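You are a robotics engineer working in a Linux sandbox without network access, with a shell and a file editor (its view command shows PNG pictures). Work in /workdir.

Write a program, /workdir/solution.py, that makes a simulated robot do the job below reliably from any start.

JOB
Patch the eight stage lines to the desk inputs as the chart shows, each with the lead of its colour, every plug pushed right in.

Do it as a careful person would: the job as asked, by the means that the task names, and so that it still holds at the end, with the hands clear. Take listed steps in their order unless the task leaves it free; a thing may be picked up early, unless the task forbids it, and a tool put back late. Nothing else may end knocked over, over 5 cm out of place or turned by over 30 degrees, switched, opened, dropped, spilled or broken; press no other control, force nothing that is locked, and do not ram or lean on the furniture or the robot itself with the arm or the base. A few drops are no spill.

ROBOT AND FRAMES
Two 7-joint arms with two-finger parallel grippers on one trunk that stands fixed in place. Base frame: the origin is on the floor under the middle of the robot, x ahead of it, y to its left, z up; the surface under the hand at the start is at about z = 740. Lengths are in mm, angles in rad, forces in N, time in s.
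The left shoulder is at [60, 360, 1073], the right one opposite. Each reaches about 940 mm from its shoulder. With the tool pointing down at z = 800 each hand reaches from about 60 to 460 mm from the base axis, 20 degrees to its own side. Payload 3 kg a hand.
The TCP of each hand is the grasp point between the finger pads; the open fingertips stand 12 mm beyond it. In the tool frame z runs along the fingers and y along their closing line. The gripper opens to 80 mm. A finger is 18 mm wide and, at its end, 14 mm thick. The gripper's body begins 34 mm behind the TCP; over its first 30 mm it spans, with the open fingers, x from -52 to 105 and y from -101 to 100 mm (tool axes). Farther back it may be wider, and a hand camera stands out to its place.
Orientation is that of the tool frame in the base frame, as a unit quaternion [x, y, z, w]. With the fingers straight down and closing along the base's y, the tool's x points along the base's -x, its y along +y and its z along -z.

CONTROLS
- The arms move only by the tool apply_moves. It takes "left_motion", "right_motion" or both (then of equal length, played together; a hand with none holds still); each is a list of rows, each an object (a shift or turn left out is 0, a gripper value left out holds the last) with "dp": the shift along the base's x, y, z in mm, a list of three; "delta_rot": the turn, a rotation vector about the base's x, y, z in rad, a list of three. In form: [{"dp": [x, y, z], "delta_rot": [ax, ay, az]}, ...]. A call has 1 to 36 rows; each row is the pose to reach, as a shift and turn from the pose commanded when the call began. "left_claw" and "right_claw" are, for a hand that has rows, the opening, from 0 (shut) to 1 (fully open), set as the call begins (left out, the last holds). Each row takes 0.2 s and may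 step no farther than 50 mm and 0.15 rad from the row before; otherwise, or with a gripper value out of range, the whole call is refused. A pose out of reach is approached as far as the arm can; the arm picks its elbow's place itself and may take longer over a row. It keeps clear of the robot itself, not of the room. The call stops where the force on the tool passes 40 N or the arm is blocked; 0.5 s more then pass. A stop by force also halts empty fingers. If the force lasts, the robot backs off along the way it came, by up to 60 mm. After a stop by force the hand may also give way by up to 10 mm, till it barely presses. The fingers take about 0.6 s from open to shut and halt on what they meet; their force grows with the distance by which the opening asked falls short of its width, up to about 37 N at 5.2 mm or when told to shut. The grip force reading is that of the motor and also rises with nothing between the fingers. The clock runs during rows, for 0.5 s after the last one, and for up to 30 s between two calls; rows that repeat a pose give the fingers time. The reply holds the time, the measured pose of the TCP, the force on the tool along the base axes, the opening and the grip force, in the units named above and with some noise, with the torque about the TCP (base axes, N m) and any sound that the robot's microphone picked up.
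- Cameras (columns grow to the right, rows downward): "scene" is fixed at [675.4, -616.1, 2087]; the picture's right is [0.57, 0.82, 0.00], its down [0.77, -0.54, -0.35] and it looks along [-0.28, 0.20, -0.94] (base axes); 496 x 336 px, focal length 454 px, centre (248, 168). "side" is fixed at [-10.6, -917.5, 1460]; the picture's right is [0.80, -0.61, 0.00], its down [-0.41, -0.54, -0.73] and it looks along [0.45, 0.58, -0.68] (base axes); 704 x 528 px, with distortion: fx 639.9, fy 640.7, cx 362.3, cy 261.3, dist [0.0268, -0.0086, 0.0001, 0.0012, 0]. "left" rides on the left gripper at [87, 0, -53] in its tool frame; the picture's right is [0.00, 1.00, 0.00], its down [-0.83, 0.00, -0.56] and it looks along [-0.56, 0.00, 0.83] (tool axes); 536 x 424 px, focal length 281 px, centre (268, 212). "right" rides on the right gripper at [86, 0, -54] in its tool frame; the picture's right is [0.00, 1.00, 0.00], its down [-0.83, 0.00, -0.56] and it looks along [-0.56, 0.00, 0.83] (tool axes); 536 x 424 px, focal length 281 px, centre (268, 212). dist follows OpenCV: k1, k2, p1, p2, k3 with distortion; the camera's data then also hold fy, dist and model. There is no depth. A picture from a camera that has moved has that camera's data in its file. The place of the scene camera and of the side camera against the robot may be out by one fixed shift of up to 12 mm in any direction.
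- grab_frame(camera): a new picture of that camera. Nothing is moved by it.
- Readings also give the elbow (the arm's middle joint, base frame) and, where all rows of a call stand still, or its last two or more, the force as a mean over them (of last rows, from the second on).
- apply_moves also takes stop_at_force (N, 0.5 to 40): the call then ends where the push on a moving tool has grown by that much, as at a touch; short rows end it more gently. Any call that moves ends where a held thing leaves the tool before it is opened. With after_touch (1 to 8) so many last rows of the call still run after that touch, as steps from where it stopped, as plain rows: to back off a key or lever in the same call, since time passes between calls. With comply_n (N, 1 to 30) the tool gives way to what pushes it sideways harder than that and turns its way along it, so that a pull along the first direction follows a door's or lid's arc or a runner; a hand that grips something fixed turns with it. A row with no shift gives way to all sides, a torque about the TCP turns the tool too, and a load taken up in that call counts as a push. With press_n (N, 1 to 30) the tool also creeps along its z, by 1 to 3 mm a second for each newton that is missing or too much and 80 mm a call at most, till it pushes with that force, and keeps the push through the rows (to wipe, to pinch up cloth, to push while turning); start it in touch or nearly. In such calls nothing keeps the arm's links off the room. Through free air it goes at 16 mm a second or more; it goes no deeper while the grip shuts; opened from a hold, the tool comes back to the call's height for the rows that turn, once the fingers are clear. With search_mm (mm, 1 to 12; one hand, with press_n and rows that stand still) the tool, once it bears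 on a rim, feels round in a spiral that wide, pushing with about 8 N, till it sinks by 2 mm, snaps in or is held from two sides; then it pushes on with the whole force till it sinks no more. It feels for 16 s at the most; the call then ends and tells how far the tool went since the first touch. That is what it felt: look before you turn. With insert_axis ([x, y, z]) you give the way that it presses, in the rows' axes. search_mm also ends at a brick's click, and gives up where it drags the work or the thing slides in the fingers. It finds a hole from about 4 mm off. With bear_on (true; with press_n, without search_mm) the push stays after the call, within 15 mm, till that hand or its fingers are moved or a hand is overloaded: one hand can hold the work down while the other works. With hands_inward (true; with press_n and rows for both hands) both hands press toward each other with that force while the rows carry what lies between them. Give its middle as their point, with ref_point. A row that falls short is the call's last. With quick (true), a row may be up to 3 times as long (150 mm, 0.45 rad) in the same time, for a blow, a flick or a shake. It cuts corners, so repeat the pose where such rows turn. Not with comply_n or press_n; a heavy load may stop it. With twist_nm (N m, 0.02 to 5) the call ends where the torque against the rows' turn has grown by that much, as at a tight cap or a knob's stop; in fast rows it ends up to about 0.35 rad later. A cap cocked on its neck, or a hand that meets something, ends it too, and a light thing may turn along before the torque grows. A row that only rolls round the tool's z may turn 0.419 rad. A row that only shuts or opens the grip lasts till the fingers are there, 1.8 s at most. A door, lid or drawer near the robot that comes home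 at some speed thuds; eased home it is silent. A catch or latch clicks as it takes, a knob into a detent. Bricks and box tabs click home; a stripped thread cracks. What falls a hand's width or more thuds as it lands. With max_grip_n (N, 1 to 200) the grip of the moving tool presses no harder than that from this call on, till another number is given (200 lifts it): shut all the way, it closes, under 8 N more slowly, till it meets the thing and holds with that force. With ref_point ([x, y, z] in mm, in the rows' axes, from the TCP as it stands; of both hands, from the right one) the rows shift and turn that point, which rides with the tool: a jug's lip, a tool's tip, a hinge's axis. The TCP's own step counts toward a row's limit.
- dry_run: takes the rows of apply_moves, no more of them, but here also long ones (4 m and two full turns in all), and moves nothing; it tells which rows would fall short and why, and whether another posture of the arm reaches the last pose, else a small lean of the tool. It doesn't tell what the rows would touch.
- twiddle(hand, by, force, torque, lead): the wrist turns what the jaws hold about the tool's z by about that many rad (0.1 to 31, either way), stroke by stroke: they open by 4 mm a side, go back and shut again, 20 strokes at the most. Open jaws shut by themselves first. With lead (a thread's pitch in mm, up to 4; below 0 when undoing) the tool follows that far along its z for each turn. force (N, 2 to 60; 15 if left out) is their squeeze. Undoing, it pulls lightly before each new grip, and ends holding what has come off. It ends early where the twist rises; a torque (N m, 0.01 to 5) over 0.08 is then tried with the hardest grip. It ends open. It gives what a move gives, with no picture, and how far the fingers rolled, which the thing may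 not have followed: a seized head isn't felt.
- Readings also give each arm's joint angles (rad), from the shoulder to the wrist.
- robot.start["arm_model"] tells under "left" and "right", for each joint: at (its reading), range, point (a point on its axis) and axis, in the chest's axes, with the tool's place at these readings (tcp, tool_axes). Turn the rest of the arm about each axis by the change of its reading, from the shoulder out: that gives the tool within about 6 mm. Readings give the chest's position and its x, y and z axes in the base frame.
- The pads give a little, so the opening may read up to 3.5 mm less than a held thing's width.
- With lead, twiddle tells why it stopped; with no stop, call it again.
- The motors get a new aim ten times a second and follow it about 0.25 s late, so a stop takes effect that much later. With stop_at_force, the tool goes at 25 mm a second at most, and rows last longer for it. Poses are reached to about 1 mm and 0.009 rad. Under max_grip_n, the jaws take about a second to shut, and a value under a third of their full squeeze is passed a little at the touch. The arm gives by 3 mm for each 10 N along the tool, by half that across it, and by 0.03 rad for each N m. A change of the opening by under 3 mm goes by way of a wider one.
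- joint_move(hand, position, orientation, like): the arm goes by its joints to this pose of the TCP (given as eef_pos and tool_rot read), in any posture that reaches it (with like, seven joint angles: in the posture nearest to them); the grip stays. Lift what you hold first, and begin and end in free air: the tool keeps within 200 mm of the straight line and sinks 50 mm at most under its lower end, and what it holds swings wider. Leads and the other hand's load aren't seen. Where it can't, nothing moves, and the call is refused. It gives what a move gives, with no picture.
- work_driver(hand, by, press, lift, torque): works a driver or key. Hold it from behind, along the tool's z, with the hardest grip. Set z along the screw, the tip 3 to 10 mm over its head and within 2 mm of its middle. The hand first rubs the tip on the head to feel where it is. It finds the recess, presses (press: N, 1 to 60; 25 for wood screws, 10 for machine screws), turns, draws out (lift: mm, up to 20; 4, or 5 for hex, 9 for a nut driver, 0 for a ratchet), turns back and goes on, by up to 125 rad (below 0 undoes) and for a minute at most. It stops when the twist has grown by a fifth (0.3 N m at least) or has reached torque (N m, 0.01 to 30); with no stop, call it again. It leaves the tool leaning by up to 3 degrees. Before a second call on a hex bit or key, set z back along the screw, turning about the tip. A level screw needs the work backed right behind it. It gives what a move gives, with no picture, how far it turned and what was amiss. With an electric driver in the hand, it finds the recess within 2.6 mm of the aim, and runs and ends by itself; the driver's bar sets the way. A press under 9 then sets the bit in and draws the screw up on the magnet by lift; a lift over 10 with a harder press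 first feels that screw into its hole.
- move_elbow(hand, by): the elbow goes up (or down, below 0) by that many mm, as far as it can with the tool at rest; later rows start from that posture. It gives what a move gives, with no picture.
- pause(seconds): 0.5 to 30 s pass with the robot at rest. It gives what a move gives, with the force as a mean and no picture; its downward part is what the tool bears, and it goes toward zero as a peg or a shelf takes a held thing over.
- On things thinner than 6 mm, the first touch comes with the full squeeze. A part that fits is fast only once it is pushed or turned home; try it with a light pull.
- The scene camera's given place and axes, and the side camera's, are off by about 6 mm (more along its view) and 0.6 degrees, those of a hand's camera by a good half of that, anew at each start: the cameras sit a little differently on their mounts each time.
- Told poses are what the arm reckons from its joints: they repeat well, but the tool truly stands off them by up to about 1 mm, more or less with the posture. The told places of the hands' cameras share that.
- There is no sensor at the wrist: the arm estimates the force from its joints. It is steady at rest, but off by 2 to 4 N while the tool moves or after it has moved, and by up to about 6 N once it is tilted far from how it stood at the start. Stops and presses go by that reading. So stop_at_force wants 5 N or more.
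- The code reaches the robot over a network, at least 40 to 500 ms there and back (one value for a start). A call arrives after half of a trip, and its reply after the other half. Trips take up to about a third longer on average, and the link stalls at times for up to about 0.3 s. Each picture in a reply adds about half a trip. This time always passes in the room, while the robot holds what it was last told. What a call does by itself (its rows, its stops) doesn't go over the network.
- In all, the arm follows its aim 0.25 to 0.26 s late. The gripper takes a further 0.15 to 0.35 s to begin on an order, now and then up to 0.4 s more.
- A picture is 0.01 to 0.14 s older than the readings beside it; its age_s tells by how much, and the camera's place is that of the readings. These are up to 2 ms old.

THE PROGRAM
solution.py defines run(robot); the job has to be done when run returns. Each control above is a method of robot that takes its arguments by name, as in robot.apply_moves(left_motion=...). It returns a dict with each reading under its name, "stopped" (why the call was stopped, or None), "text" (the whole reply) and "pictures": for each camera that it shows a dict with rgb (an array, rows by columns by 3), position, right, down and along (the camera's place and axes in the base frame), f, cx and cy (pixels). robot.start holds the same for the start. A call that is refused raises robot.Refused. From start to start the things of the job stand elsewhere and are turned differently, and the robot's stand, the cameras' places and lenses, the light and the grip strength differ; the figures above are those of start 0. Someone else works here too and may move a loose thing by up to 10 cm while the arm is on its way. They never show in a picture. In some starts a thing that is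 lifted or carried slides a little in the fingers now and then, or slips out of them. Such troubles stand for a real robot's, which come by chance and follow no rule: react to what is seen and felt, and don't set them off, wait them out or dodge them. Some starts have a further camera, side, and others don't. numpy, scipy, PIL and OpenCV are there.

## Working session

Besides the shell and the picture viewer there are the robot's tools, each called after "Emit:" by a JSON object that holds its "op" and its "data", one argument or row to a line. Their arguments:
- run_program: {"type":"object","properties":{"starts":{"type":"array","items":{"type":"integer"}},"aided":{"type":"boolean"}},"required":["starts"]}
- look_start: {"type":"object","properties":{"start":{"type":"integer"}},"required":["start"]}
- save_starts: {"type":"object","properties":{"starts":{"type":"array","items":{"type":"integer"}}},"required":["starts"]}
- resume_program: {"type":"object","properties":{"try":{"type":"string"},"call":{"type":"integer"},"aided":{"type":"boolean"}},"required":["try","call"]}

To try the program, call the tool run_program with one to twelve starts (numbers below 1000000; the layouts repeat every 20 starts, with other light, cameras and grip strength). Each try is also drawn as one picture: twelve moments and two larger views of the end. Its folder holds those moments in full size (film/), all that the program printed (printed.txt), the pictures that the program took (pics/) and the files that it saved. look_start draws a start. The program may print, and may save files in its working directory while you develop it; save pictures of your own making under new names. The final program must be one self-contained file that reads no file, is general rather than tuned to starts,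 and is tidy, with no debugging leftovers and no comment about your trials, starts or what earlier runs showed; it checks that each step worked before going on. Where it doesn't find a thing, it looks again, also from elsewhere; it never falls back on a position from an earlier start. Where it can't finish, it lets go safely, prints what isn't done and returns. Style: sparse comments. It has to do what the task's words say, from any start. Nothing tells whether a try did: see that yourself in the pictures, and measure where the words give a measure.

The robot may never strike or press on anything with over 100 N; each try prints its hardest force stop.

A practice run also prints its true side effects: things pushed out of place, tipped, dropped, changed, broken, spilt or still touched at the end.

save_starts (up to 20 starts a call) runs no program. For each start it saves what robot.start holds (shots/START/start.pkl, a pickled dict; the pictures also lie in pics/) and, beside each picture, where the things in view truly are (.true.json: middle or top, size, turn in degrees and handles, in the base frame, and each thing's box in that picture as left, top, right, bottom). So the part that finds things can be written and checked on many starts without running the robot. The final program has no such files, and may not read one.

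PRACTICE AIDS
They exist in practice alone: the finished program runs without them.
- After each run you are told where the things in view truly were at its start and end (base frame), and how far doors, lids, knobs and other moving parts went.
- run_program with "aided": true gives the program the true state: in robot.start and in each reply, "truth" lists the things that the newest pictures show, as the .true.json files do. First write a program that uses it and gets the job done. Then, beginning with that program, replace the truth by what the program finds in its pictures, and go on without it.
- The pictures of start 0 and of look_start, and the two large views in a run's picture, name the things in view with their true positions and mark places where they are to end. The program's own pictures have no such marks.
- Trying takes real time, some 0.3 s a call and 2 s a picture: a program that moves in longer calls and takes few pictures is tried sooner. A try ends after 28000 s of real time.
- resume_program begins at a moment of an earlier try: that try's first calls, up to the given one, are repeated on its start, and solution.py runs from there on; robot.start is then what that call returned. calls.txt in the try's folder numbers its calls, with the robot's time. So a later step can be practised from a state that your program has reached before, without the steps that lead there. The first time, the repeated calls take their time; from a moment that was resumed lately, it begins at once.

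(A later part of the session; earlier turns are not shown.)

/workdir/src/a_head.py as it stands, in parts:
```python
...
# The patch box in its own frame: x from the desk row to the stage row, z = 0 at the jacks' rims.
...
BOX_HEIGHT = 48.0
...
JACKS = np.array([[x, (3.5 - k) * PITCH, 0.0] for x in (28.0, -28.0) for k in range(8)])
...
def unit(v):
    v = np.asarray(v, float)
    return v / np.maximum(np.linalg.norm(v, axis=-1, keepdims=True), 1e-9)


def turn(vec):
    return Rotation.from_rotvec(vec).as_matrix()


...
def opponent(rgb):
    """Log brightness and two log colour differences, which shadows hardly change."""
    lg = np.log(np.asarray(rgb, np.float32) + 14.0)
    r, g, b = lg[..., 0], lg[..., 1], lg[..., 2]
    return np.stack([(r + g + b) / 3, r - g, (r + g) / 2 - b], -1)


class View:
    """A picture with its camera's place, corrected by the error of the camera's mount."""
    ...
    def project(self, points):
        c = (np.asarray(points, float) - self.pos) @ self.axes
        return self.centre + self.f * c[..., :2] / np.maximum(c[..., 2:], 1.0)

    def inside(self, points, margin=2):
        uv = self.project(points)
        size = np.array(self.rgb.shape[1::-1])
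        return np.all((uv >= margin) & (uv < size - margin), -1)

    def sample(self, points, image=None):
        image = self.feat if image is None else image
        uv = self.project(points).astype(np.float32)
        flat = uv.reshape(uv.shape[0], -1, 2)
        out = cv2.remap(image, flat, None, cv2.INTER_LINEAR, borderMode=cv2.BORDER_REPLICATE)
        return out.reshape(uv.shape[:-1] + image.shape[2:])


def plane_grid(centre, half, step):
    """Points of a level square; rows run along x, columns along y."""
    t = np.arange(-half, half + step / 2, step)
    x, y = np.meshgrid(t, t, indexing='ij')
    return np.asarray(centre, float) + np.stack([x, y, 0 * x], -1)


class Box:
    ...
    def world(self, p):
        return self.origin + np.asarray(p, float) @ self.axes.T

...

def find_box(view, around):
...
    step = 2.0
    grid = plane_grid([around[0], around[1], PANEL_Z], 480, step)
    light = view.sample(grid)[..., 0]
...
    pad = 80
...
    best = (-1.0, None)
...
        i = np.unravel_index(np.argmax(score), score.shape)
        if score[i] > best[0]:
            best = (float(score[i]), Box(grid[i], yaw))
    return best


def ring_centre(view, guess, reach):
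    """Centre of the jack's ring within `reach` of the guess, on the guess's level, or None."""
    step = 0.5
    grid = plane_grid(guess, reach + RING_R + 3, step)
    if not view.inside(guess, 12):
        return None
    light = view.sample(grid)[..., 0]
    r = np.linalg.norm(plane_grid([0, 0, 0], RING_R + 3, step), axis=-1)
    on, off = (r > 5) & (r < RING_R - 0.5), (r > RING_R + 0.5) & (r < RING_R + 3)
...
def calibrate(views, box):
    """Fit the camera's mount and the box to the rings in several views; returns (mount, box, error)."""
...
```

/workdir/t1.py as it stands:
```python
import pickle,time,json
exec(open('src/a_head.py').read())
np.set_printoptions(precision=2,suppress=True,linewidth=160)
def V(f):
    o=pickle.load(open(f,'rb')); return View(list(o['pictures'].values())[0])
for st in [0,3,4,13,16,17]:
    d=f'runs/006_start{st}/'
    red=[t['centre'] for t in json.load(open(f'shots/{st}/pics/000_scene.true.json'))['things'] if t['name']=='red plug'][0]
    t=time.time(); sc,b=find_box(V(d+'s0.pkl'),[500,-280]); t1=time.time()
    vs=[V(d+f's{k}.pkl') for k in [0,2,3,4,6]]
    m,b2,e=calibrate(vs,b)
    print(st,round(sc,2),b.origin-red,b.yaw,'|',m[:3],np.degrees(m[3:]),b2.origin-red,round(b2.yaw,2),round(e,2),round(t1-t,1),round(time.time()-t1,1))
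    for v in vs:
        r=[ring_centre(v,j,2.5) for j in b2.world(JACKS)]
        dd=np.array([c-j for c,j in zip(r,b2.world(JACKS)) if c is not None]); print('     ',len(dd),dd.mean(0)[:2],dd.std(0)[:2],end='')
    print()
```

View /workdir/tmp/o.png

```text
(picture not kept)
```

```bash
cd /workdir; python3 - <<'E'
s=open('src/a_head.py').read()
s=s.replace("BOX_NEAR, BOX_FAR, BOX_END = -75.0, 70.0, 146.0","BOX_SIDE, BOX_END = 74.0, 149.0").replace("PITCH, RING_R = 34.0, 8.5","PITCH, RING_R = 34.0, 9.0").replace("PANEL_Z = 797.0","PANEL_Z = 797.5")
a=s.index("def find_box"); b=s.index("def ring_centre")
s=s[:a]+'''def find_box(view, around):
    """Best match of two rows of bright rings on a dark panel; returns (score up to 1, box)."""
    step = 2.0
    grid = plane_grid([around[0], around[1], PANEL_Z], 480, step)
    light = view.sample(grid)[..., 0]
    r = np.linalg.norm(plane_grid([0, 0, 0], 18, step), axis=-1)
    disc, halo = (r > 3) & (r < RING_R), (r > RING_R + 2) & (r < RING_R + 6)
    rings = cv2.filter2D(light, -1, (disc / disc.sum() - halo / halo.sum()).astype(np.float32))
    rings = np.clip(rings / 0.45, -1, 1) * view.inside(grid)
    gaps = np.vstack([JACKS + [0, PITCH / 2, 0], JACKS[[7, 15]] - [0, PITCH / 2, 0], JACKS[:8] * [0.3, 1, 1]])
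    pad = 80
    rings = np.pad(rings, pad).astype(np.float32)
    bright = np.maximum(rings, 0)
    n = len(grid)
    best = (-1.0, None)
    for yaw in np.arange(-45, 46, 1.5):
        score = np.zeros((n, n), np.float32)
        for points, image, sign in ((JACKS, rings, 1), (gaps, bright, -1)):
            for i, j, _ in np.rint(points @ turn([0, 0, np.radians(yaw)]).T / step).astype(int) + pad:
                score += image[i:i + n, j:j + n] * np.float32(sign / len(points))
        i = np.unravel_index(np.argmax(score), score.shape)
        if score[i] > best[0]:
            best = (float(score[i]), Box(grid[i], yaw))
    return best


'''+s[b:]
open('src/a_head.py','w').write(s)
t=open('t1.py').read()
t=t[:t.index("    if st==0:")]
open('t1.py','w').write(t)
E
python3 t1.py; python3 - <<'E'
import pickle,json,os
os.chdir('/workdir')
exec(open('src/a_head.py').read())
for st in range(20):
    s=pickle.load(open(f'shots/{st}/start.pkl','rb'))
    red=[t['centre'] for t in json.load(open(f'shots/{st}/pics/000_scene.true.json'))['things'] if t['name']=='red plug'][0]
    print(st,[(c,round(r[0],2),np.round(r[1].origin-red-[156,221,0])[:2].tolist()) for c in ['scene','right'] for r in [find_box(View(s['pictures'][c]),[500,-280])]])
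E
```

```text
0 1.0 [154.  218.   41.5] 0.0 | [ 1.48  0.42 -1.88] [-0.09  0.2   0.03] [155.79 220.38  40.93] -0.01 0.07 0.3 0.4
      16 [ 0.   -0.11] [0.02 0.03]      16 [-0.    0.05] [0.06 0.05]      16 [-0.02  0.  ] [0.05 0.07]      8 [0.   0.04] [0.02 0.03]      15 [-0.01  0.02] [0.02 0.07]
3 1.0 [160.  219.   41.5] 0.0 | [ 1.18 -2.25 -1.78] [ 0.1   0.32 -0.47] [156.22 221.74  41.85] 0.02 0.16 0.3 0.4
      16 [-0.16  0.12] [0.07 0.06]      16 [-0.02 -0.12] [0.06 0.11]      16 [0.11 0.19] [0.14 0.33]      8 [-0.06  0.09] [0.04 0.09]      15 [0.05 0.05] [0.07 0.08]
4 1.0 [158.  221.   41.5] 0.0 | [ 1.68 -1.88 -1.13] [-0.12 -0.14 -0.13] [156.52 221.78  42.2 ] 0.13 0.36 0.3 0.4
      16 [-0.01  0.2 ] [0.09 0.17]      16 [-0.01 -0.35] [0.06 0.1 ]      16 [ 0.08 -0.04] [0.21 0.37]      8 [-0.09  0.53] [0.07 0.16]      15 [0.13 0.22] [0.09 0.06]
13 1.0 [156.  225.   41.5] 0.0 | [-3.28 -2.81  1.52] [0.01 0.13 0.13] [154.2  221.79  40.49] -0.09 0.1 0.3 0.4
      9 [-0.05  0.  ] [0.07 0.08]      16 [-0.02 -0.06] [0.04 0.06]      16 [-0.02  0.1 ] [0.02 0.14]      8 [-0.02 -0.02] [0.05 0.07]      15 [0.04 0.05] [0.05 0.05]
16 1.0 [157.  220.   41.5] 0.0 | [-0.65 -0.61  4.4 ] [ 0.31 -0.14  0.06] [156.11 219.44  40.52] -0.17 0.17 0.3 0.5
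      16 [0.1  0.09] [0.04 0.03]      16 [0.01 0.02] [0.03 0.07]      16 [ 0.03 -0.22] [0.08 0.41]      8 [-0.01 -0.14] [0.05 0.1 ]      15 [ 0.01 -0.21] [0.09 0.27]
17 1.0 [162.  221.   41.5] 0.0 | [-0.29 -1.2  -2.19] [ 0.29 -0.09 -0.11] [157.75 219.79  42.34] -0.36 0.08 0.3 0.4
      16 [0.05 0.01] [0.09 0.03]      16 [-0. -0.] [0.02 0.02]      16 [0.01 0.06] [0.04 0.09]      8 [-0.   -0.11] [0.02 0.05]      15 [-0.01  0.03] [0.02 0.07]
0 [('scene', 0.96, [-10.0, 5.0]), ('right', 1.0, [-2.0, -5.0])]
1 [('scene', 0.96, [-6.0, 2.0]), ('right', 1.0, [0.0, -2.0])]
2 [('scene', 0.93, [4.0, -2.0]), ('right', 1.0, [0.0, 2.0])]
3 [('scene', 0.98, [8.0, 8.0]), ('right', 0.56, [8.0, -2.0])]
4 [('scene', 0.98, [-10.0, 2.0]), ('right', 0.46, [2.0, -100.0])]
5 [('scene', 1.0, [14.0, 14.0]), ('right', 0.56, [0.0, 2.0])]
6 [('scene', 0.99, [-4.0, -4.0]), ('right', 1.0, [4.0, -2.0])]
7 [('scene', 0.95, [6.0, 8.0]), ('right', 0.94, [-2.0, 4.0])]
8 [('scene', 0.97, [-4.0, 2.0]), ('right', 0.94, [-4.0, 4.0])]
9 [('scene', 0.97, [12.0, 12.0]), ('right', 1.0, [-2.0, 4.0])]
10 [('scene', 0.69, [0.0, 0.0]), ('right', 0.94, [0.0, 0.0])]
11 [('scene', 0.94, [0.0, 7.0]), ('right', 0.62, [0.0, 1.0])]
12 [('scene', 0.85, [-10.0, -14.0]), ('right', 0.99, [0.0, 0.0])]
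13 [('scene', 0.98, [8.0, -4.0]), ('right', 0.94, [0.0, 4.0])]
14 [('scene', 0.82, [8.0, -20.0]), ('right', 0.94, [0.0, -2.0])]
15 [('scene', 0.91, [8.0, 2.0]), ('right', 1.0, [4.0, 4.0])]
16 [('scene', 0.99, [-7.0, -11.0]), ('right', 1.0, [1.0, 1.0])]
17 [('scene', 0.84, [-20.0, 4.0]), ('right', 1.0, [6.0, 0.0])]
18 [('scene', 0.99, [-2.0, -2.0]), ('right', 0.57, [-4.0, -100.0])]
19 [('scene', 0.95, [2.0, 0.0]), ('right', 0.9, [0.0, 8.0])]
```

```bash
cd /workdir; cat > t2.py <<'E'
import pickle,time,json
exec(open('src/a_head.py').read())
def V(f):
    o=pickle.load(open(f,'rb')); return View(list(o['pictures'].values())[0])
ims=[]
for st in [0,3,4,13,16,17]:
    v=V(f'runs/006_start{st}/s1.pkl')
    L=v.feat[...,0]
    im=v.rgb.copy()
    loc=cv2.GaussianBlur(cv2.dilate(L,np.ones((61,61))),(0,0),15)
    dark=(L<loc-0.75).astype(np.uint8)
    dark=cv2.morphologyEx(dark,cv2.MORPH_OPEN,np.ones((3,3)))
    cs,_=cv2.findContours(dark,cv2.RETR_LIST,cv2.CHAIN_APPROX_NONE)
    for c in cs:
        if cv2.contourArea(c)>8000:
            h=cv2.convexHull(c); q=cv2.approxPolyDP(h,0.02*cv2.arcLength(h,True),True)
            cv2.polylines(im,[q],True,(255,0,0),1)
            if len(q)==4 and st==4 and 120<q[:,0,1].mean()<320:
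                q=q[:,0].astype(np.float32); o=[np.argmax(q@d) for d in [(1,1),(-1,1),(-1,-1),(1,-1)]]
                H=cv2.getPerspectiveTransform(q[o],np.float32([[0,0],[1000,0],[1000,424],[0,424]]))
                w=cv2.warpPerspective(v.rgb,H,(1608,424),flags=cv2.INTER_CUBIC)
    ims.append(im)
cv2.imwrite('tmp/o.png',np.vstack([np.hstack(ims[:3]),np.hstack(ims[3:]),w])[:,:,::-1])
E
python3 t2.py
```

```text
(no output)
```

View /workdir/tmp/o.png

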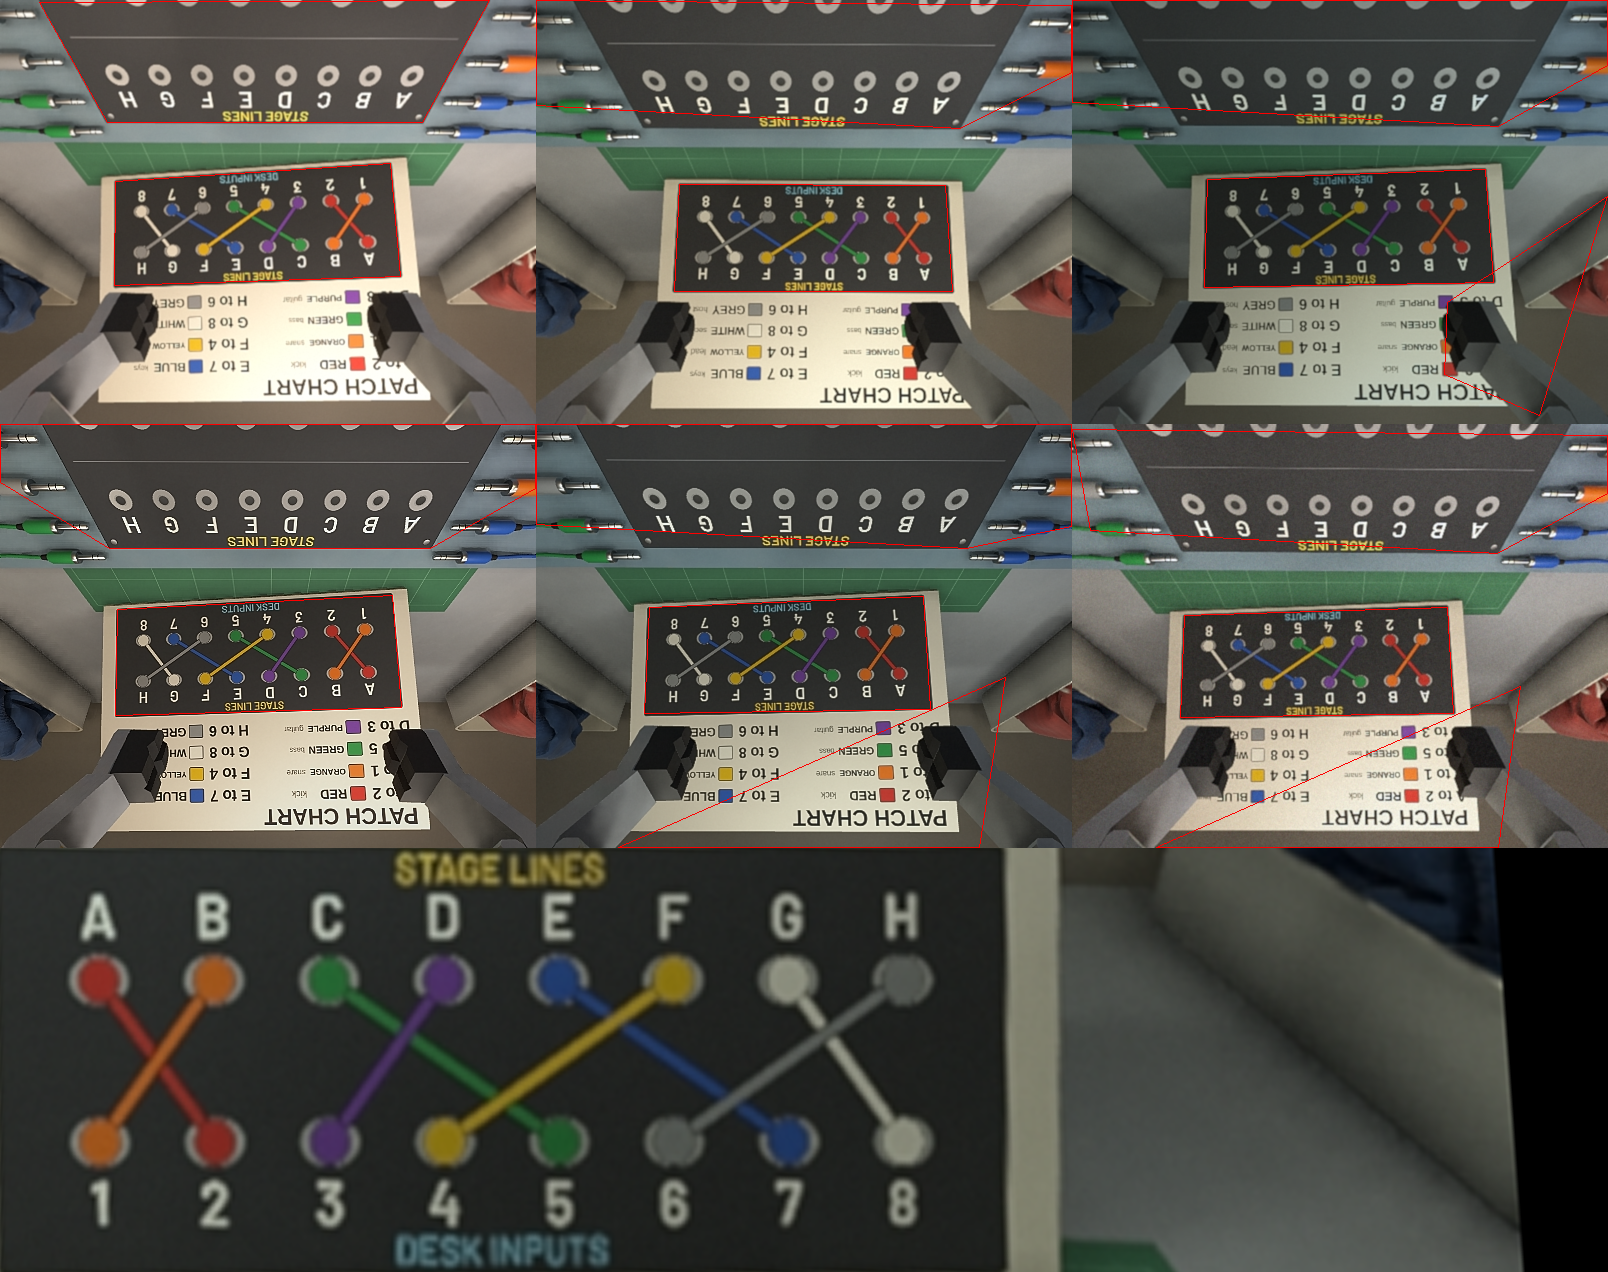

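```bash
cd /workdir; cat > src/b_see.py <<'E'

def name_colours(rgb):
    """Names for eight colours that are the palette in some order, and the worst misfit."""
    seen, known = opponent(rgb), opponent(list(PALETTE.values()))
    seen, known = seen - seen.mean(0), known - known.mean(0)
    seen[:, 1:] *= known[:, 1:].std() / max(seen[:, 1:].std(), 1e-3)
    cost = np.linalg.norm(seen[:, None] - known, axis=-1)
    rows, columns = linear_sum_assignment(cost ** 2)
    return [list(PALETTE)[k] for k in columns], cost[rows, columns].max()


def read_chart(view):
    """Read the chart's diagram; returns {colour: (stage jack, desk jack)} or None."""
    light = view.feat[..., 0]
    paper = cv2.GaussianBlur(cv2.dilate(light, np.ones((61, 61))), (0, 0), 15)
    up, right = view.axes[2, :2], -view.axes[1, :2]
    dots = np.float32([[0.1 + 0.1146 * k, v] for v in (0.309, 0.691) for k in range(8)])
    for depth in (0.75, 0.95, 0.55, 1.15):
        dark = cv2.morphologyEx((light < paper - depth).astype(np.uint8), cv2.MORPH_OPEN, np.ones((3, 3)))
        for outline in cv2.findContours(dark, cv2.RETR_LIST, cv2.CHAIN_APPROX_NONE)[0]:
            hull = cv2.convexHull(outline)
            quad = cv2.approxPolyDP(hull, 0.02 * cv2.arcLength(hull, True), True)[:, 0].astype(np.float32)
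            if len(quad) != 4 or cv2.contourArea(quad) < 5000:
                continue
            order = [np.argmax(quad @ (unit(right) * a + unit(up) * b)) for a, b in ((-1, 1), (1, 1), (1, -1), (-1, -1))]
            if len(set(order)) < 4:
                continue
            warp = cv2.getPerspectiveTransform(np.float32([[0, 0], [1, 0], [1, 1], [0, 1]]), quad[order])
            spots = np.clip(cv2.perspectiveTransform(dots[None], warp)[0], 0, np.array(light.shape[::-1]) - 1)
            rgb = np.array([cv2.getRectSubPix(view.rgb, (3, 3), tuple(map(float, s))).mean((0, 1)) for s in spots])
            (stage, misfit_a), (desk, misfit_b) = name_colours(rgb[:8]), name_colours(rgb[8:])
            if max(misfit_a, misfit_b) < 0.4:
                return {c: (stage.index(c), 8 + desk.index(c)) for c in PALETTE}
    return None


class Plug:
    """A plug's tip, and its axis from the tip toward the cable."""

    def __init__(self, tip, axis, score=0.0, colour=None):
        self.tip, self.axis, self.score, self.colour = np.array(tip, float), unit(axis), score, colour

    def at(self, s):
        return self.tip + np.multiply.outer(s, self.axis)

    @property
    def middle(self):
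        return self.at(50.0)


def plug_edges():
    """A plug's edges as (weight, sign, points); a point is (s, radius, angle, step in s, step in radius).

    The angle runs round the plug from the side that faces the camera. With a sign, the step must lead to brighter.
    """
    edges = []
    for side in (-90, 90):
        for first, last, r0, r1, weight, sign in (
                (36, 43, 7, 7, 1, 0), (44, 51, 7, 7, 1, 0), (53, 60, 7, 7, 1, 0), (31, 34, 7, 7, .5, 0),
                (4, 14, SHAFT_R, SHAFT_R, .8, 0), (16, 27, SHAFT_R, SHAFT_R, .8, 0), (66, 71, 4.2, 3.4, 1, 1)):
            edges.append((weight, sign, [(s, r, side, 0, 1) for s, r in np.linspace((first, r0), (last, r1), 4)]))
        edges.append((.4, 0, [(SHAFT_END, r, side, -1, 0) for r in (5, 5.5, 6, 6.5)]))
        edges.append((.7, 0, [(COLLAR_END, 7, side * a, 1, 0) for a in (.1, .25, .4, .55)]))
    edges.append((2, 1, [(BARREL_END, 4.6, a, -1, 0) for a in (-40, -15, 15, 40)]))
    edges.append((.7, 1, [(BOOT_END, 3.0, a, 1, 0) for a in (-15, -5, 5, 15)]))
    edges.append((.7, 0, [(0.3, r, 90, -1, 0) for r in (-1.2, -.4, .4, 1.2)]))
    weight, sign, points = zip(*edges)
    return np.array(weight) / sum(weight), np.array(sign), np.array(points, float)


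EDGE_WEIGHT, EDGE_SIGN, EDGE_POINTS = plug_edges()
BARREL_POINTS = np.array([(s, 7, a) for s in (39, 45, 51, 57) for a in (-35, 0, 35)], float)


def on_plug(view, tips, axes, s, r, angle):
    """Points on the surface of each of several plugs, as the view's camera faces them."""
    side = unit(np.cross(axes, tips + 40 * axes - view.pos))
    face = np.cross(axes, side)
    a = np.radians(angle)
    local = np.stack([s, r * np.cos(a), r * np.sin(a)], -1)
    out = tips[:, None] + local.reshape(-1, 3) @ np.stack([axes, face, side], 1)
    return out.reshape((len(tips),) + local.shape)


def colour_misfit(feat, colour):
    """How far colours (as from opponent) are from a lead's colour in hue and strength; 1 is the limit."""
    want = opponent(PALETTE[colour])[1:]
    size = np.linalg.norm(want)
    if size < 0.2:
        return np.linalg.norm(feat[..., 1:], axis=-1) / 0.3
    along, across = feat[..., 1:] @ want / size, feat[..., 1:] @ [-want[1], want[0]] / size
    hue = np.arctan2(across, along) / (0.3 if want[1] > 0.5 else 0.5)
    return np.hypot(hue, np.maximum(0.8 - along / size, 0) / 0.45)


def plug_scores(view, tips, axes, gap, colour=None, weight=EDGE_WEIGHT):
    """How well plugs at these poses fit the picture's edges, sampled `gap` to either side."""
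    s, r, angle, ds, dr = np.moveaxis(EDGE_POINTS, -1, 0)
    inner, outer = (view.sample(on_plug(view, tips, axes, s + g * ds, r + g * dr, angle)) for g in (-gap, gap))
    step = (outer - inner).mean(2)
    size = np.linalg.norm(step * [1, 1.3, 1.3], axis=-1)
    size = np.where(EDGE_SIGN > 0, np.maximum(step[..., 0], 0) * 0.6, size)
    score = (size / (size + 0.2)) @ weight
    barrel = view.sample(on_plug(view, tips, axes, *BARREL_POINTS.T))
    score -= 0.25 * np.minimum(barrel.std(1) @ [0.6, 1, 1], 1)
    if colour:
        score -= 0.15 * np.clip(colour_misfit(barrel, colour) - 0.6, 0, 1.5).mean(1)
    return score


def refine_plug(views, plug, spread, colour=None, rounds=7):
    """Climb to the best pose near a guess; spread is (level, height, heading, slope) in mm and rad."""
    rng = np.random.default_rng(0)
    mean = np.r_[plug.at(45.0), np.arctan2(plug.axis[1], plug.axis[0]), np.arcsin(np.clip(plug.axis[2], -1, 1))]
    root = np.diag([spread[0], *spread]).astype(float)
    scale = np.linalg.norm(views[-1].pos - mean[:3]) / views[-1].f
    for k in range(rounds + 1):
        x = mean + rng.standard_normal((160, 5)) @ root.T if k < rounds else mean[None]
        axes = np.stack([np.cos(x[:, 3]) * np.cos(x[:, 4]), np.sin(x[:, 3]) * np.cos(x[:, 4]), np.sin(x[:, 4])], -1)
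        tips = x[:, :3] - 45 * axes
        gap = max(2.0 - 0.3 * k, 1.4 * scale, 0.9)
        score = np.mean([plug_scores(v, tips, axes, gap, colour) for v in views], 0)
        if k == rounds:
            return Plug(tips[0], axes[0], float(score[0]), colour)
        best = x[np.argsort(score)[-16:]]
        offsets = best - mean
        root = np.linalg.cholesky(0.6 * offsets.T @ offsets / len(best) + 0.12 * root @ root.T + 1e-10 * np.eye(5))
        mean = best.mean(0)


def peaks(image, floor, count, size):
    top = (image >= cv2.dilate(image, np.ones((size, size)))) & (image > floor)
    index = np.argwhere(top)
    return index[np.argsort(-image[top])[:count]]


def plug_seeds(view, centre, half, colour):
    """Spots of a level that look like a boot or a barrel, each with its distance from the plug's tip."""
    grid = plane_grid(centre, half, 1.5)
    feat = view.sample(grid)
    seen = view.inside(grid, 4)
    light = np.ascontiguousarray(feat[..., 0])

    def blur(image, mm):
        return cv2.GaussianBlur(image, (0, 0), mm / 1.5)

    boots = blur(cv2.morphologyEx(light, cv2.MORPH_BLACKHAT, cv2.getStructuringElement(cv2.MORPH_ELLIPSE, (9, 9))), 2.5)
    seeds = [(grid[i, j], 68.0) for i, j in peaks(boots * seen, 0.15, 60, 7)]
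    if colour:
        match = blur(np.exp(-colour_misfit(feat, colour) ** 2).astype(np.float32), 4)
        if colour in ('white', 'grey'):
            match *= np.clip(blur(light, 4) - blur(light, 14), 0, 0.5) * 2
        seeds += [(grid[i, j], 49.5) for i, j in peaks((match - 0.5 * blur(match, 14)) * seen, 0.1, 14, 7)]
    return seeds


def find_plugs(view, centre, half, colour=None, slopes=(0.05,), count=6):
    """Plugs that rest on the level of `centre` with their tips, best first."""
    centre = np.asarray(centre, float)
    seeds = plug_seeds(view, centre + [0, 0, BARREL_R], half, colour)
    if not seeds:
        return []
    heading = np.radians(np.arange(0, 360, 7.5))
    axes = np.concatenate([np.stack([np.cos(heading) * np.cos(e), np.sin(heading) * np.cos(e), np.sin(e) + 0 * heading], -1)
                           for e in slopes])
    guesses = []
    for point, s in seeds:
        height = centre[2] + np.maximum(BARREL_R + (s - SHAFT_END) * axes[:, 2], SHAFT_R + s * axes[:, 2])
        ray = point - view.pos
        tips = view.pos + np.outer((height - view.pos[2]) / ray[2], ray) - s * axes
        score = plug_scores(view, tips, axes, 2.2, colour)
        k = np.argmax(score)
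        guesses.append(Plug(tips[k], axes[k], score[k]))
    guesses.sort(key=lambda p: -p.score)
    found = [refine_plug([view], p, (1.8, 0.5, 0.07, 0.03), colour) for p in guesses[:count]]
    kept = []
    for plug in sorted(found, key=lambda p: -p.score):
        if all(np.linalg.norm(plug.middle - other.middle) > 13 for other in kept):
            kept.append(plug)
    return kept


def barrel_colour(view, plug):
    """The barrel's colour (as from opponent) and how much brighter it is than its surroundings."""
    tips, axes = plug.tip[None], plug.axis[None]
    s, r, angle = BARREL_POINTS.T
    barrel = np.median(view.sample(on_plug(view, tips, axes, s, r, angle))[0], 0)
    around = view.sample(on_plug(view, tips, axes, s, r + 7 + angle / 20, np.where(np.arange(len(s)) % 2, 90, -90)))[0]
    return barrel, barrel[0] - np.percentile(around[:, 0], 70)

E
cat > lib.py <<'E'
import pickle,time,json,glob,sys
for f in ['a_head','b_see']: exec(open(f'/workdir/src/{f}.py').read())
np.set_printoptions(precision=2,suppress=True,linewidth=170)
def V(f,m=None):
    o=pickle.load(open(f,'rb')); return View(list(o['pictures'].values())[0],m)
def draw(im,v,p,col=(255,0,255),txt=None,k=1):
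    pr=np.array([(0,2),(2,3.175),(30,3.175),(30,7),(35,7),(61,7),(64,4.5),(72,3.3)],float)
    s=np.r_[pr[:,0],pr[::-1,0]]; r=np.r_[pr[:,1],-pr[::-1,1]]
    uv=(v.project(on_plug(v,p.tip[None],p.axis[None],s,r,90+0*s)[0])+.5)*k-.5
    cv2.polylines(im,[np.rint(uv*16).astype(np.int32)],True,col,1,cv2.LINE_AA,4)
    if txt: cv2.putText(im,txt,tuple(uv[0].astype(int)+[-14,14]),0,.4,(255,255,0),1)
def sheet(ims,cols,f='/workdir/tmp/o.png'):
    ims=list(ims)
    while len(ims)%cols: ims.append(np.zeros_like(ims[0]))
    cv2.imwrite(f,np.vstack([np.hstack(ims[i:i+cols]) for i in range(0,len(ims),cols)])[:,:,::-1])
E
cat > t3.py <<'E'
exec(open('lib.py').read())
ims=[]
for st in [0,3,4,13,16,17]:
    d=f'runs/006_start{st}/'
    T=[t for t in json.load(open(f'shots/{st}/pics/000_scene.true.json'))['things'] if 'plug' in t['name']]
    sc,b=find_box(V(d+'s0.pkl'),[500,-280])
    m,b,e=calibrate([V(d+f's{k}.pkl') for k in [0,2,3,4,6]],b)
    ch=read_chart(V(d+'s1.pkl',m)); print(st,ch and ' '.join(c+JACK_NAMES[a]+JACK_NAMES[z] for c,(a,z) in ch.items()))
    for f,sg in(('s5',-1),('s7',1)):
        v=V(d+f+'.pkl',m); t=time.time()
        ps=find_plugs(v,b.world([-20,sg*240,-48]),200,count=16); t=time.time()-t
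        im=v.rgb.copy()
        for p in ps: draw(im,v,p,txt=f'{p.score:.2f}')
        ims.append(im)
        print('  ',round(t,2),np.array([p.score for p in ps]))
        er=[min((p.at(36.)-t['centre'] for t in T),key=np.linalg.norm) for p in ps[:8]]
        er=np.array([e for e in er if np.linalg.norm(e)<15]); print('     err',er.mean(0),er.std(0))
        if st in(0,4):
          for p in sorted(ps[:8],key=lambda p:p.tip[0]):
            c,rel=barrel_colour(v,p); print('        ',c,round(rel,2),np.array([colour_misfit(c,n) for n in PALETTE]))
sheet([ims[i] for i in (0,1,4,5,10,11)],3)
E
python3 t3.py
```

```text
0 redA2 orangeB1 yellowF4 greenC5 blueE7 purpleD3 whiteG8 greyH6
   0.36 [0.62 0.61 0.59 0.59 0.57 0.57 0.56 0.54 0.51 0.41 0.38 0.38 0.37]
     err [-0.97 -1.52 -0.74] [0.59 0.51 0.94]
         [3.21 0.07 0.12] -1.49 [2.38 1.56 2.   4.08 6.59 4.11 0.44 0.44]
         [4.73 0.9  0.6 ] -0.18 [0.31 1.63 2.84 5.69 6.48 2.97 3.61 3.61]
         [4.67 0.94 0.63] -0.2 [0.27 1.62 2.83 5.73 6.53 2.97 3.77 3.77]
         [ 4.74  0.45 -0.29] -0.01 [3.97 5.83 7.   6.39 3.45 0.51 1.78 1.78]
         [ 4.68  0.47 -0.32] -0.11 [4.   5.87 7.05 6.41 3.42 0.43 1.9  1.9 ]
         [4.97 0.07 0.11] 0.15 [2.33 1.57 2.05 4.12 6.55 4.06 0.44 0.44]
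         [ 4.48 -0.58  0.26] -0.22 [7.63 5.75 4.56 0.45 3.42 6.56 2.11 2.11]
         [ 4.45 -0.61  0.26] -0.29 [7.71 5.83 4.64 0.37 3.37 6.55 2.22 2.22]
   0.36 [0.65 0.65 0.64 0.64 0.63 0.63 0.59 0.59 0.55 0.49 0.47 0.39]
     err [ 0.25 -0.91  0.45] [0.57 0.34 0.22]
         [4.97 0.22 1.1 ] 0.07 [2.9  0.98 0.19 3.39 6.85 5.5  3.73 3.73]
         [4.93 0.23 1.16] 0.03 [2.9  1.   0.15 3.37 6.92 5.58 3.96 3.96]
         [5.38 0.06 0.07] 0.52 [2.05 1.74 2.41 4.37 6.26 3.79 0.32 0.32]
         [5.39 0.06 0.08] 0.53 [2.14 1.68 2.3  4.29 6.35 3.88 0.33 0.33]
         [4.75 0.62 1.09] -0.12 [1.77 0.07 1.21 4.39 7.57 4.52 4.18 4.18]
         [4.87 0.57 0.96] -0.03 [1.73 0.14 1.3  4.41 7.38 4.4  3.71 3.71]
         [ 4.8  -0.32 -0.66] -0.11 [ 8.91 10.75  9.88  3.14  0.37  2.75  2.44  2.44]
         [ 4.77 -0.36 -0.68] -0.21 [ 9.05 10.89  9.77  3.04  0.27  2.84  2.57  2.57]
3 redA2 orangeB1 yellowF4 greenC5 blueE7 purpleD3 whiteG8 greyH6
   0.37 [0.63 0.63 0.61 0.59 0.59 0.57 0.54 0.52 0.46 0.44 0.44 0.41 0.4  0.39 0.39]
     err [-0.11 -0.17 -0.13] [0.69 0.93 0.75]
   0.38 [0.67 0.66 0.65 0.65 0.65 0.64 0.61 0.58 0.53 0.51 0.46]
     err [-0.4   1.21  1.53] [0.6  0.24 0.19]
4 redA2 orangeB1 yellowF4 greenC5 blueE7 purpleD3 whiteG8 greyH6
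   0.36 [0.65 0.63 0.6  0.6  0.59 0.57 0.53 0.5  0.5  0.44 0.41 0.39]
     err [ 0.81 -0.41 -0.28] [1.15 0.42 0.59]
         [4.1  0.81 0.53] -0.13 [0.43 1.72 2.93 5.63 6.34 2.95 3.22 3.22]
         [4.1  0.86 0.57] -0.19 [0.35 1.68 2.89 5.67 6.41 2.96 3.43 3.43]
         [ 4.26  0.33 -0.38] -0.06 [4.91 6.78 7.93 5.8  2.84 0.44 1.67 1.67]
         [ 4.25  0.34 -0.4 ] -0.08 [4.94 6.81 7.97 5.81 2.81 0.38 1.76 1.76]
         [ 4.59 -0.04  0.03] 0.21 [6.77 5.02 3.96 1.83 3.87 6.34 0.18 0.18]
         [ 4.56 -0.04  0.03] 0.13 [6.7  4.95 3.89 1.85 3.91 6.39 0.18 0.18]
         [ 4.19 -0.74  0.18] -0.26 [8.33 6.45 5.23 0.08 2.94 6.31 2.53 2.53]
         [ 4.22 -0.69  0.18] -0.27 [8.26 6.39 5.18 0.14 2.98 6.28 2.36 2.36]
   0.38 [0.68 0.67 0.66 0.66 0.65 0.65 0.6  0.59 0.47]
     err [-0.25  0.97  1.76] [0.7  0.34 0.46]
         [4.63 0.16 1.15] 0.08 [3.11 1.19 0.06 3.2  6.77 5.74 3.85 3.85]
         [4.58 0.15 1.21] 0.03 [3.14 1.23 0.09 3.15 6.8  5.85 4.06 4.06]
         [ 5.22 -0.03  0.02] 0.57 [6.88 5.13 4.07 1.83 3.81 6.27 0.13 0.13]
         [ 5.14 -0.02  0.04] 0.59 [5.41 3.71 2.74 2.35 4.66 5.98 0.15 0.15]
         [4.57 0.55 1.01] -0.02 [1.85 0.02 1.17 4.31 7.44 4.53 3.83 3.83]
         [4.7  0.53 1.01] -0.03 [1.91 0.04 1.12 4.25 7.4  4.59 3.78 3.78]
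         [ 4.59 -0.47 -0.76] -0.16 [ 9.31 10.77  9.62  2.85  0.09  2.97  2.99  2.99]
         [ 4.59 -0.49 -0.79] -0.24 [ 9.32 10.78  9.63  2.84  0.09  2.96  3.1   3.1 ]
13 redA2 orangeB1 yellowF4 greenC5 blueE7 purpleD3 whiteG8 greyH6
   0.39 [0.66 0.65 0.62 0.62 0.61 0.61 0.58 0.56 0.48 0.44 0.41 0.41 0.39]
     err [-2.05  1.22  0.4 ] [0.66 0.27 0.57]
   0.4 [0.71 0.71 0.71 0.7  0.67 0.66 0.64 0.63 0.49 0.45 0.41]
     err [-1.64 -0.01  0.32] [0.2  0.16 0.33]
16 redA2 orangeB1 yellowF4 greenC5 blueE7 purpleD3 whiteG8 greyH6
   0.37 [0.64 0.64 0.61 0.61 0.6  0.59 0.58 0.55 0.54 0.42 0.41 0.4 ]
     err [-0.81 -1.52 -0.04] [0.41 0.51 0.54]
   0.38 [0.69 0.68 0.68 0.67 0.67 0.67 0.62 0.61 0.53 0.52 0.44]
     err [ 0.06 -2.24  0.03] [0.65 0.31 0.17]
17 redA2 orangeB1 yellowF4 greenC5 blueE7 purpleD3 whiteG8 greyH6
   0.39 [0.64 0.62 0.59 0.57 0.57 0.56 0.55 0.54 0.45 0.44 0.42 0.41 0.39 0.38]
     err [ 0.57 -0.83  1.22] [0.62 0.31 0.65]
   0.4 [0.67 0.66 0.65 0.65 0.65 0.65 0.6  0.59 0.5  0.5 ]
     err [-0.07 -1.06  1.74] [0.63 0.44 0.19]
```

View /workdir/tmp/o.png

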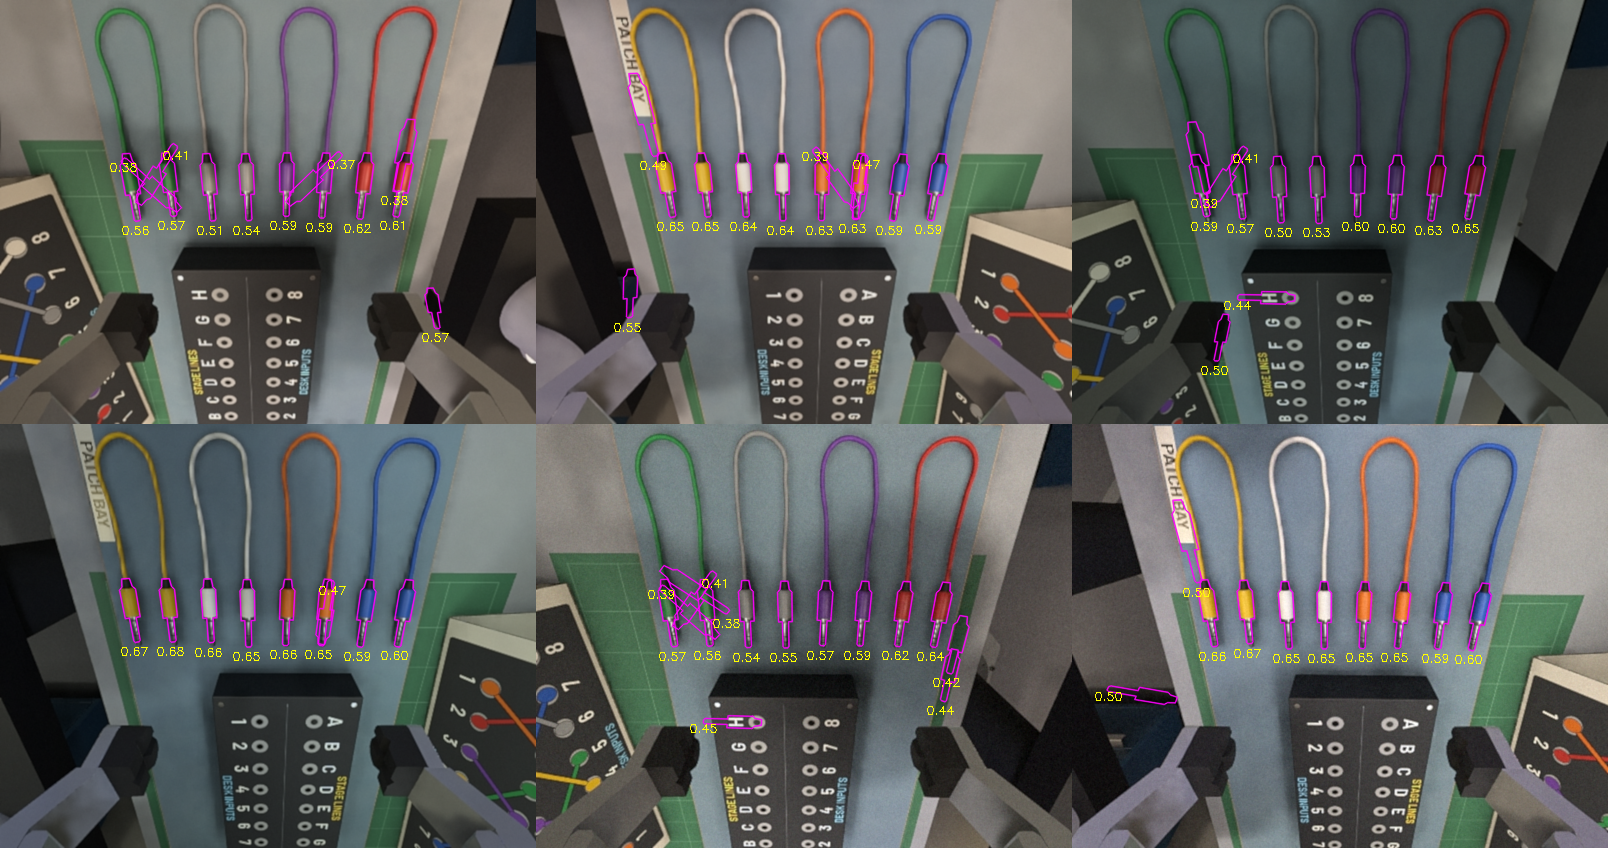

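```bash
cd /workdir; cat > t4.py <<'E'
exec(open('lib.py').read())
ims=[]
for st in [0,7,1,2,14,12,15,9]:
    s=pickle.load(open(f'shots/{st}/start.pkl','rb')); v=View(s['pictures']['scene'])
    red=[t['centre'] for t in json.load(open(f'shots/{st}/pics/000_scene.true.json'))['things'] if t['name']=='red plug'][0]
    bx=red[0]+156
    xs=np.arange(0,600,2.); ys=np.linspace(-250,250,21)+red[1]+221
    g=np.stack(np.broadcast_arrays((bx+xs)[:,None],ys[None],749.),-1)
    im=v.sample(g,v.rgb).astype(float); im[~v.inside(g)]=np.nan
    brown=(im[...,0]>1.25*im[...,1])&(im[...,1]>1.25*im[...,2])
    f=brown.sum(1)/np.maximum(v.inside(g).sum(1),1); k=np.nonzero((f>.7)&(v.inside(g).sum(1)>3))[0]
    if len(k): print(st,'cam',v.pos[0]-bx,v.pos[2],'edge on board',xs[k[0]],'x at z=1200,1300,1400,1500',[round(xs[k[0]]+(v.pos[0]-bx-xs[k[0]])*(z-749)/(v.pos[2]-749)) for z in(1200,1300,1400,1500)])
v=V('runs/006_start4/s7.pkl')
g=np.stack(np.broadcast_arrays(np.arange(-260,-150,4.)[:,None]+510,np.array([0.,10.])[None],740.),-1)
print(np.c_[g[:,0,0]-510,v.sample(g,v.rgb)[:,0]].astype(int).tolist())
E
python3 t4.py
```

```text
0 cam 213.39999999999998 2087.0 edge on board 210.0 x at z=1200,1300,1400,1500 [211, 211, 212, 212]
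7 cam 180.39999999999998 2106.8 edge on board 270.0 x at z=1200,1300,1400,1500 [240, 234, 227, 220]
1 cam 42.39999999999998 1772.0 edge on board 564.0 x at z=1200,1300,1400,1500 [334, 283, 232, 181]
14 cam -4.399999999999977 2134.8 edge on board 456.0 x at z=1200,1300,1400,1500 [306, 273, 240, 206]
12 cam -4.5 2121.7 edge on board 432.0 x at z=1200,1300,1400,1500 [289, 257, 225, 193]
15 cam 56.700000000000045 2066.2 edge on board 414.0 x at z=1200,1300,1400,1500 [292, 265, 237, 210]
[[-260, 52, 53, 50], [-256, 52, 53, 51], [-252, 51, 52, 50], [-248, 51, 52, 49], [-244, 50, 51, 49], [-240, 50, 50, 49], [-236, 49, 50, 48], [-232, 49, 51, 48], [-228, 49, 50, 49], [-224, 82, 86, 85], [-220, 98, 103, 104], [-216, 98, 103, 104], [-212, 98, 103, 103], [-208, 100, 103, 105], [-204, 101, 105, 106], [-200, 60, 81, 68], [-196, 51, 78, 59], [-192, 49, 76, 58], [-188, 48, 73, 55], [-184, 73, 85, 78], [-180, 71, 87, 96], [-176, 72, 89, 96], [-172, 75, 92, 100], [-168, 74, 91, 99], [-164, 74, 90, 98], [-160, 74, 90, 99], [-156, 77, 94, 103], [-152, 80, 98, 106]]
```

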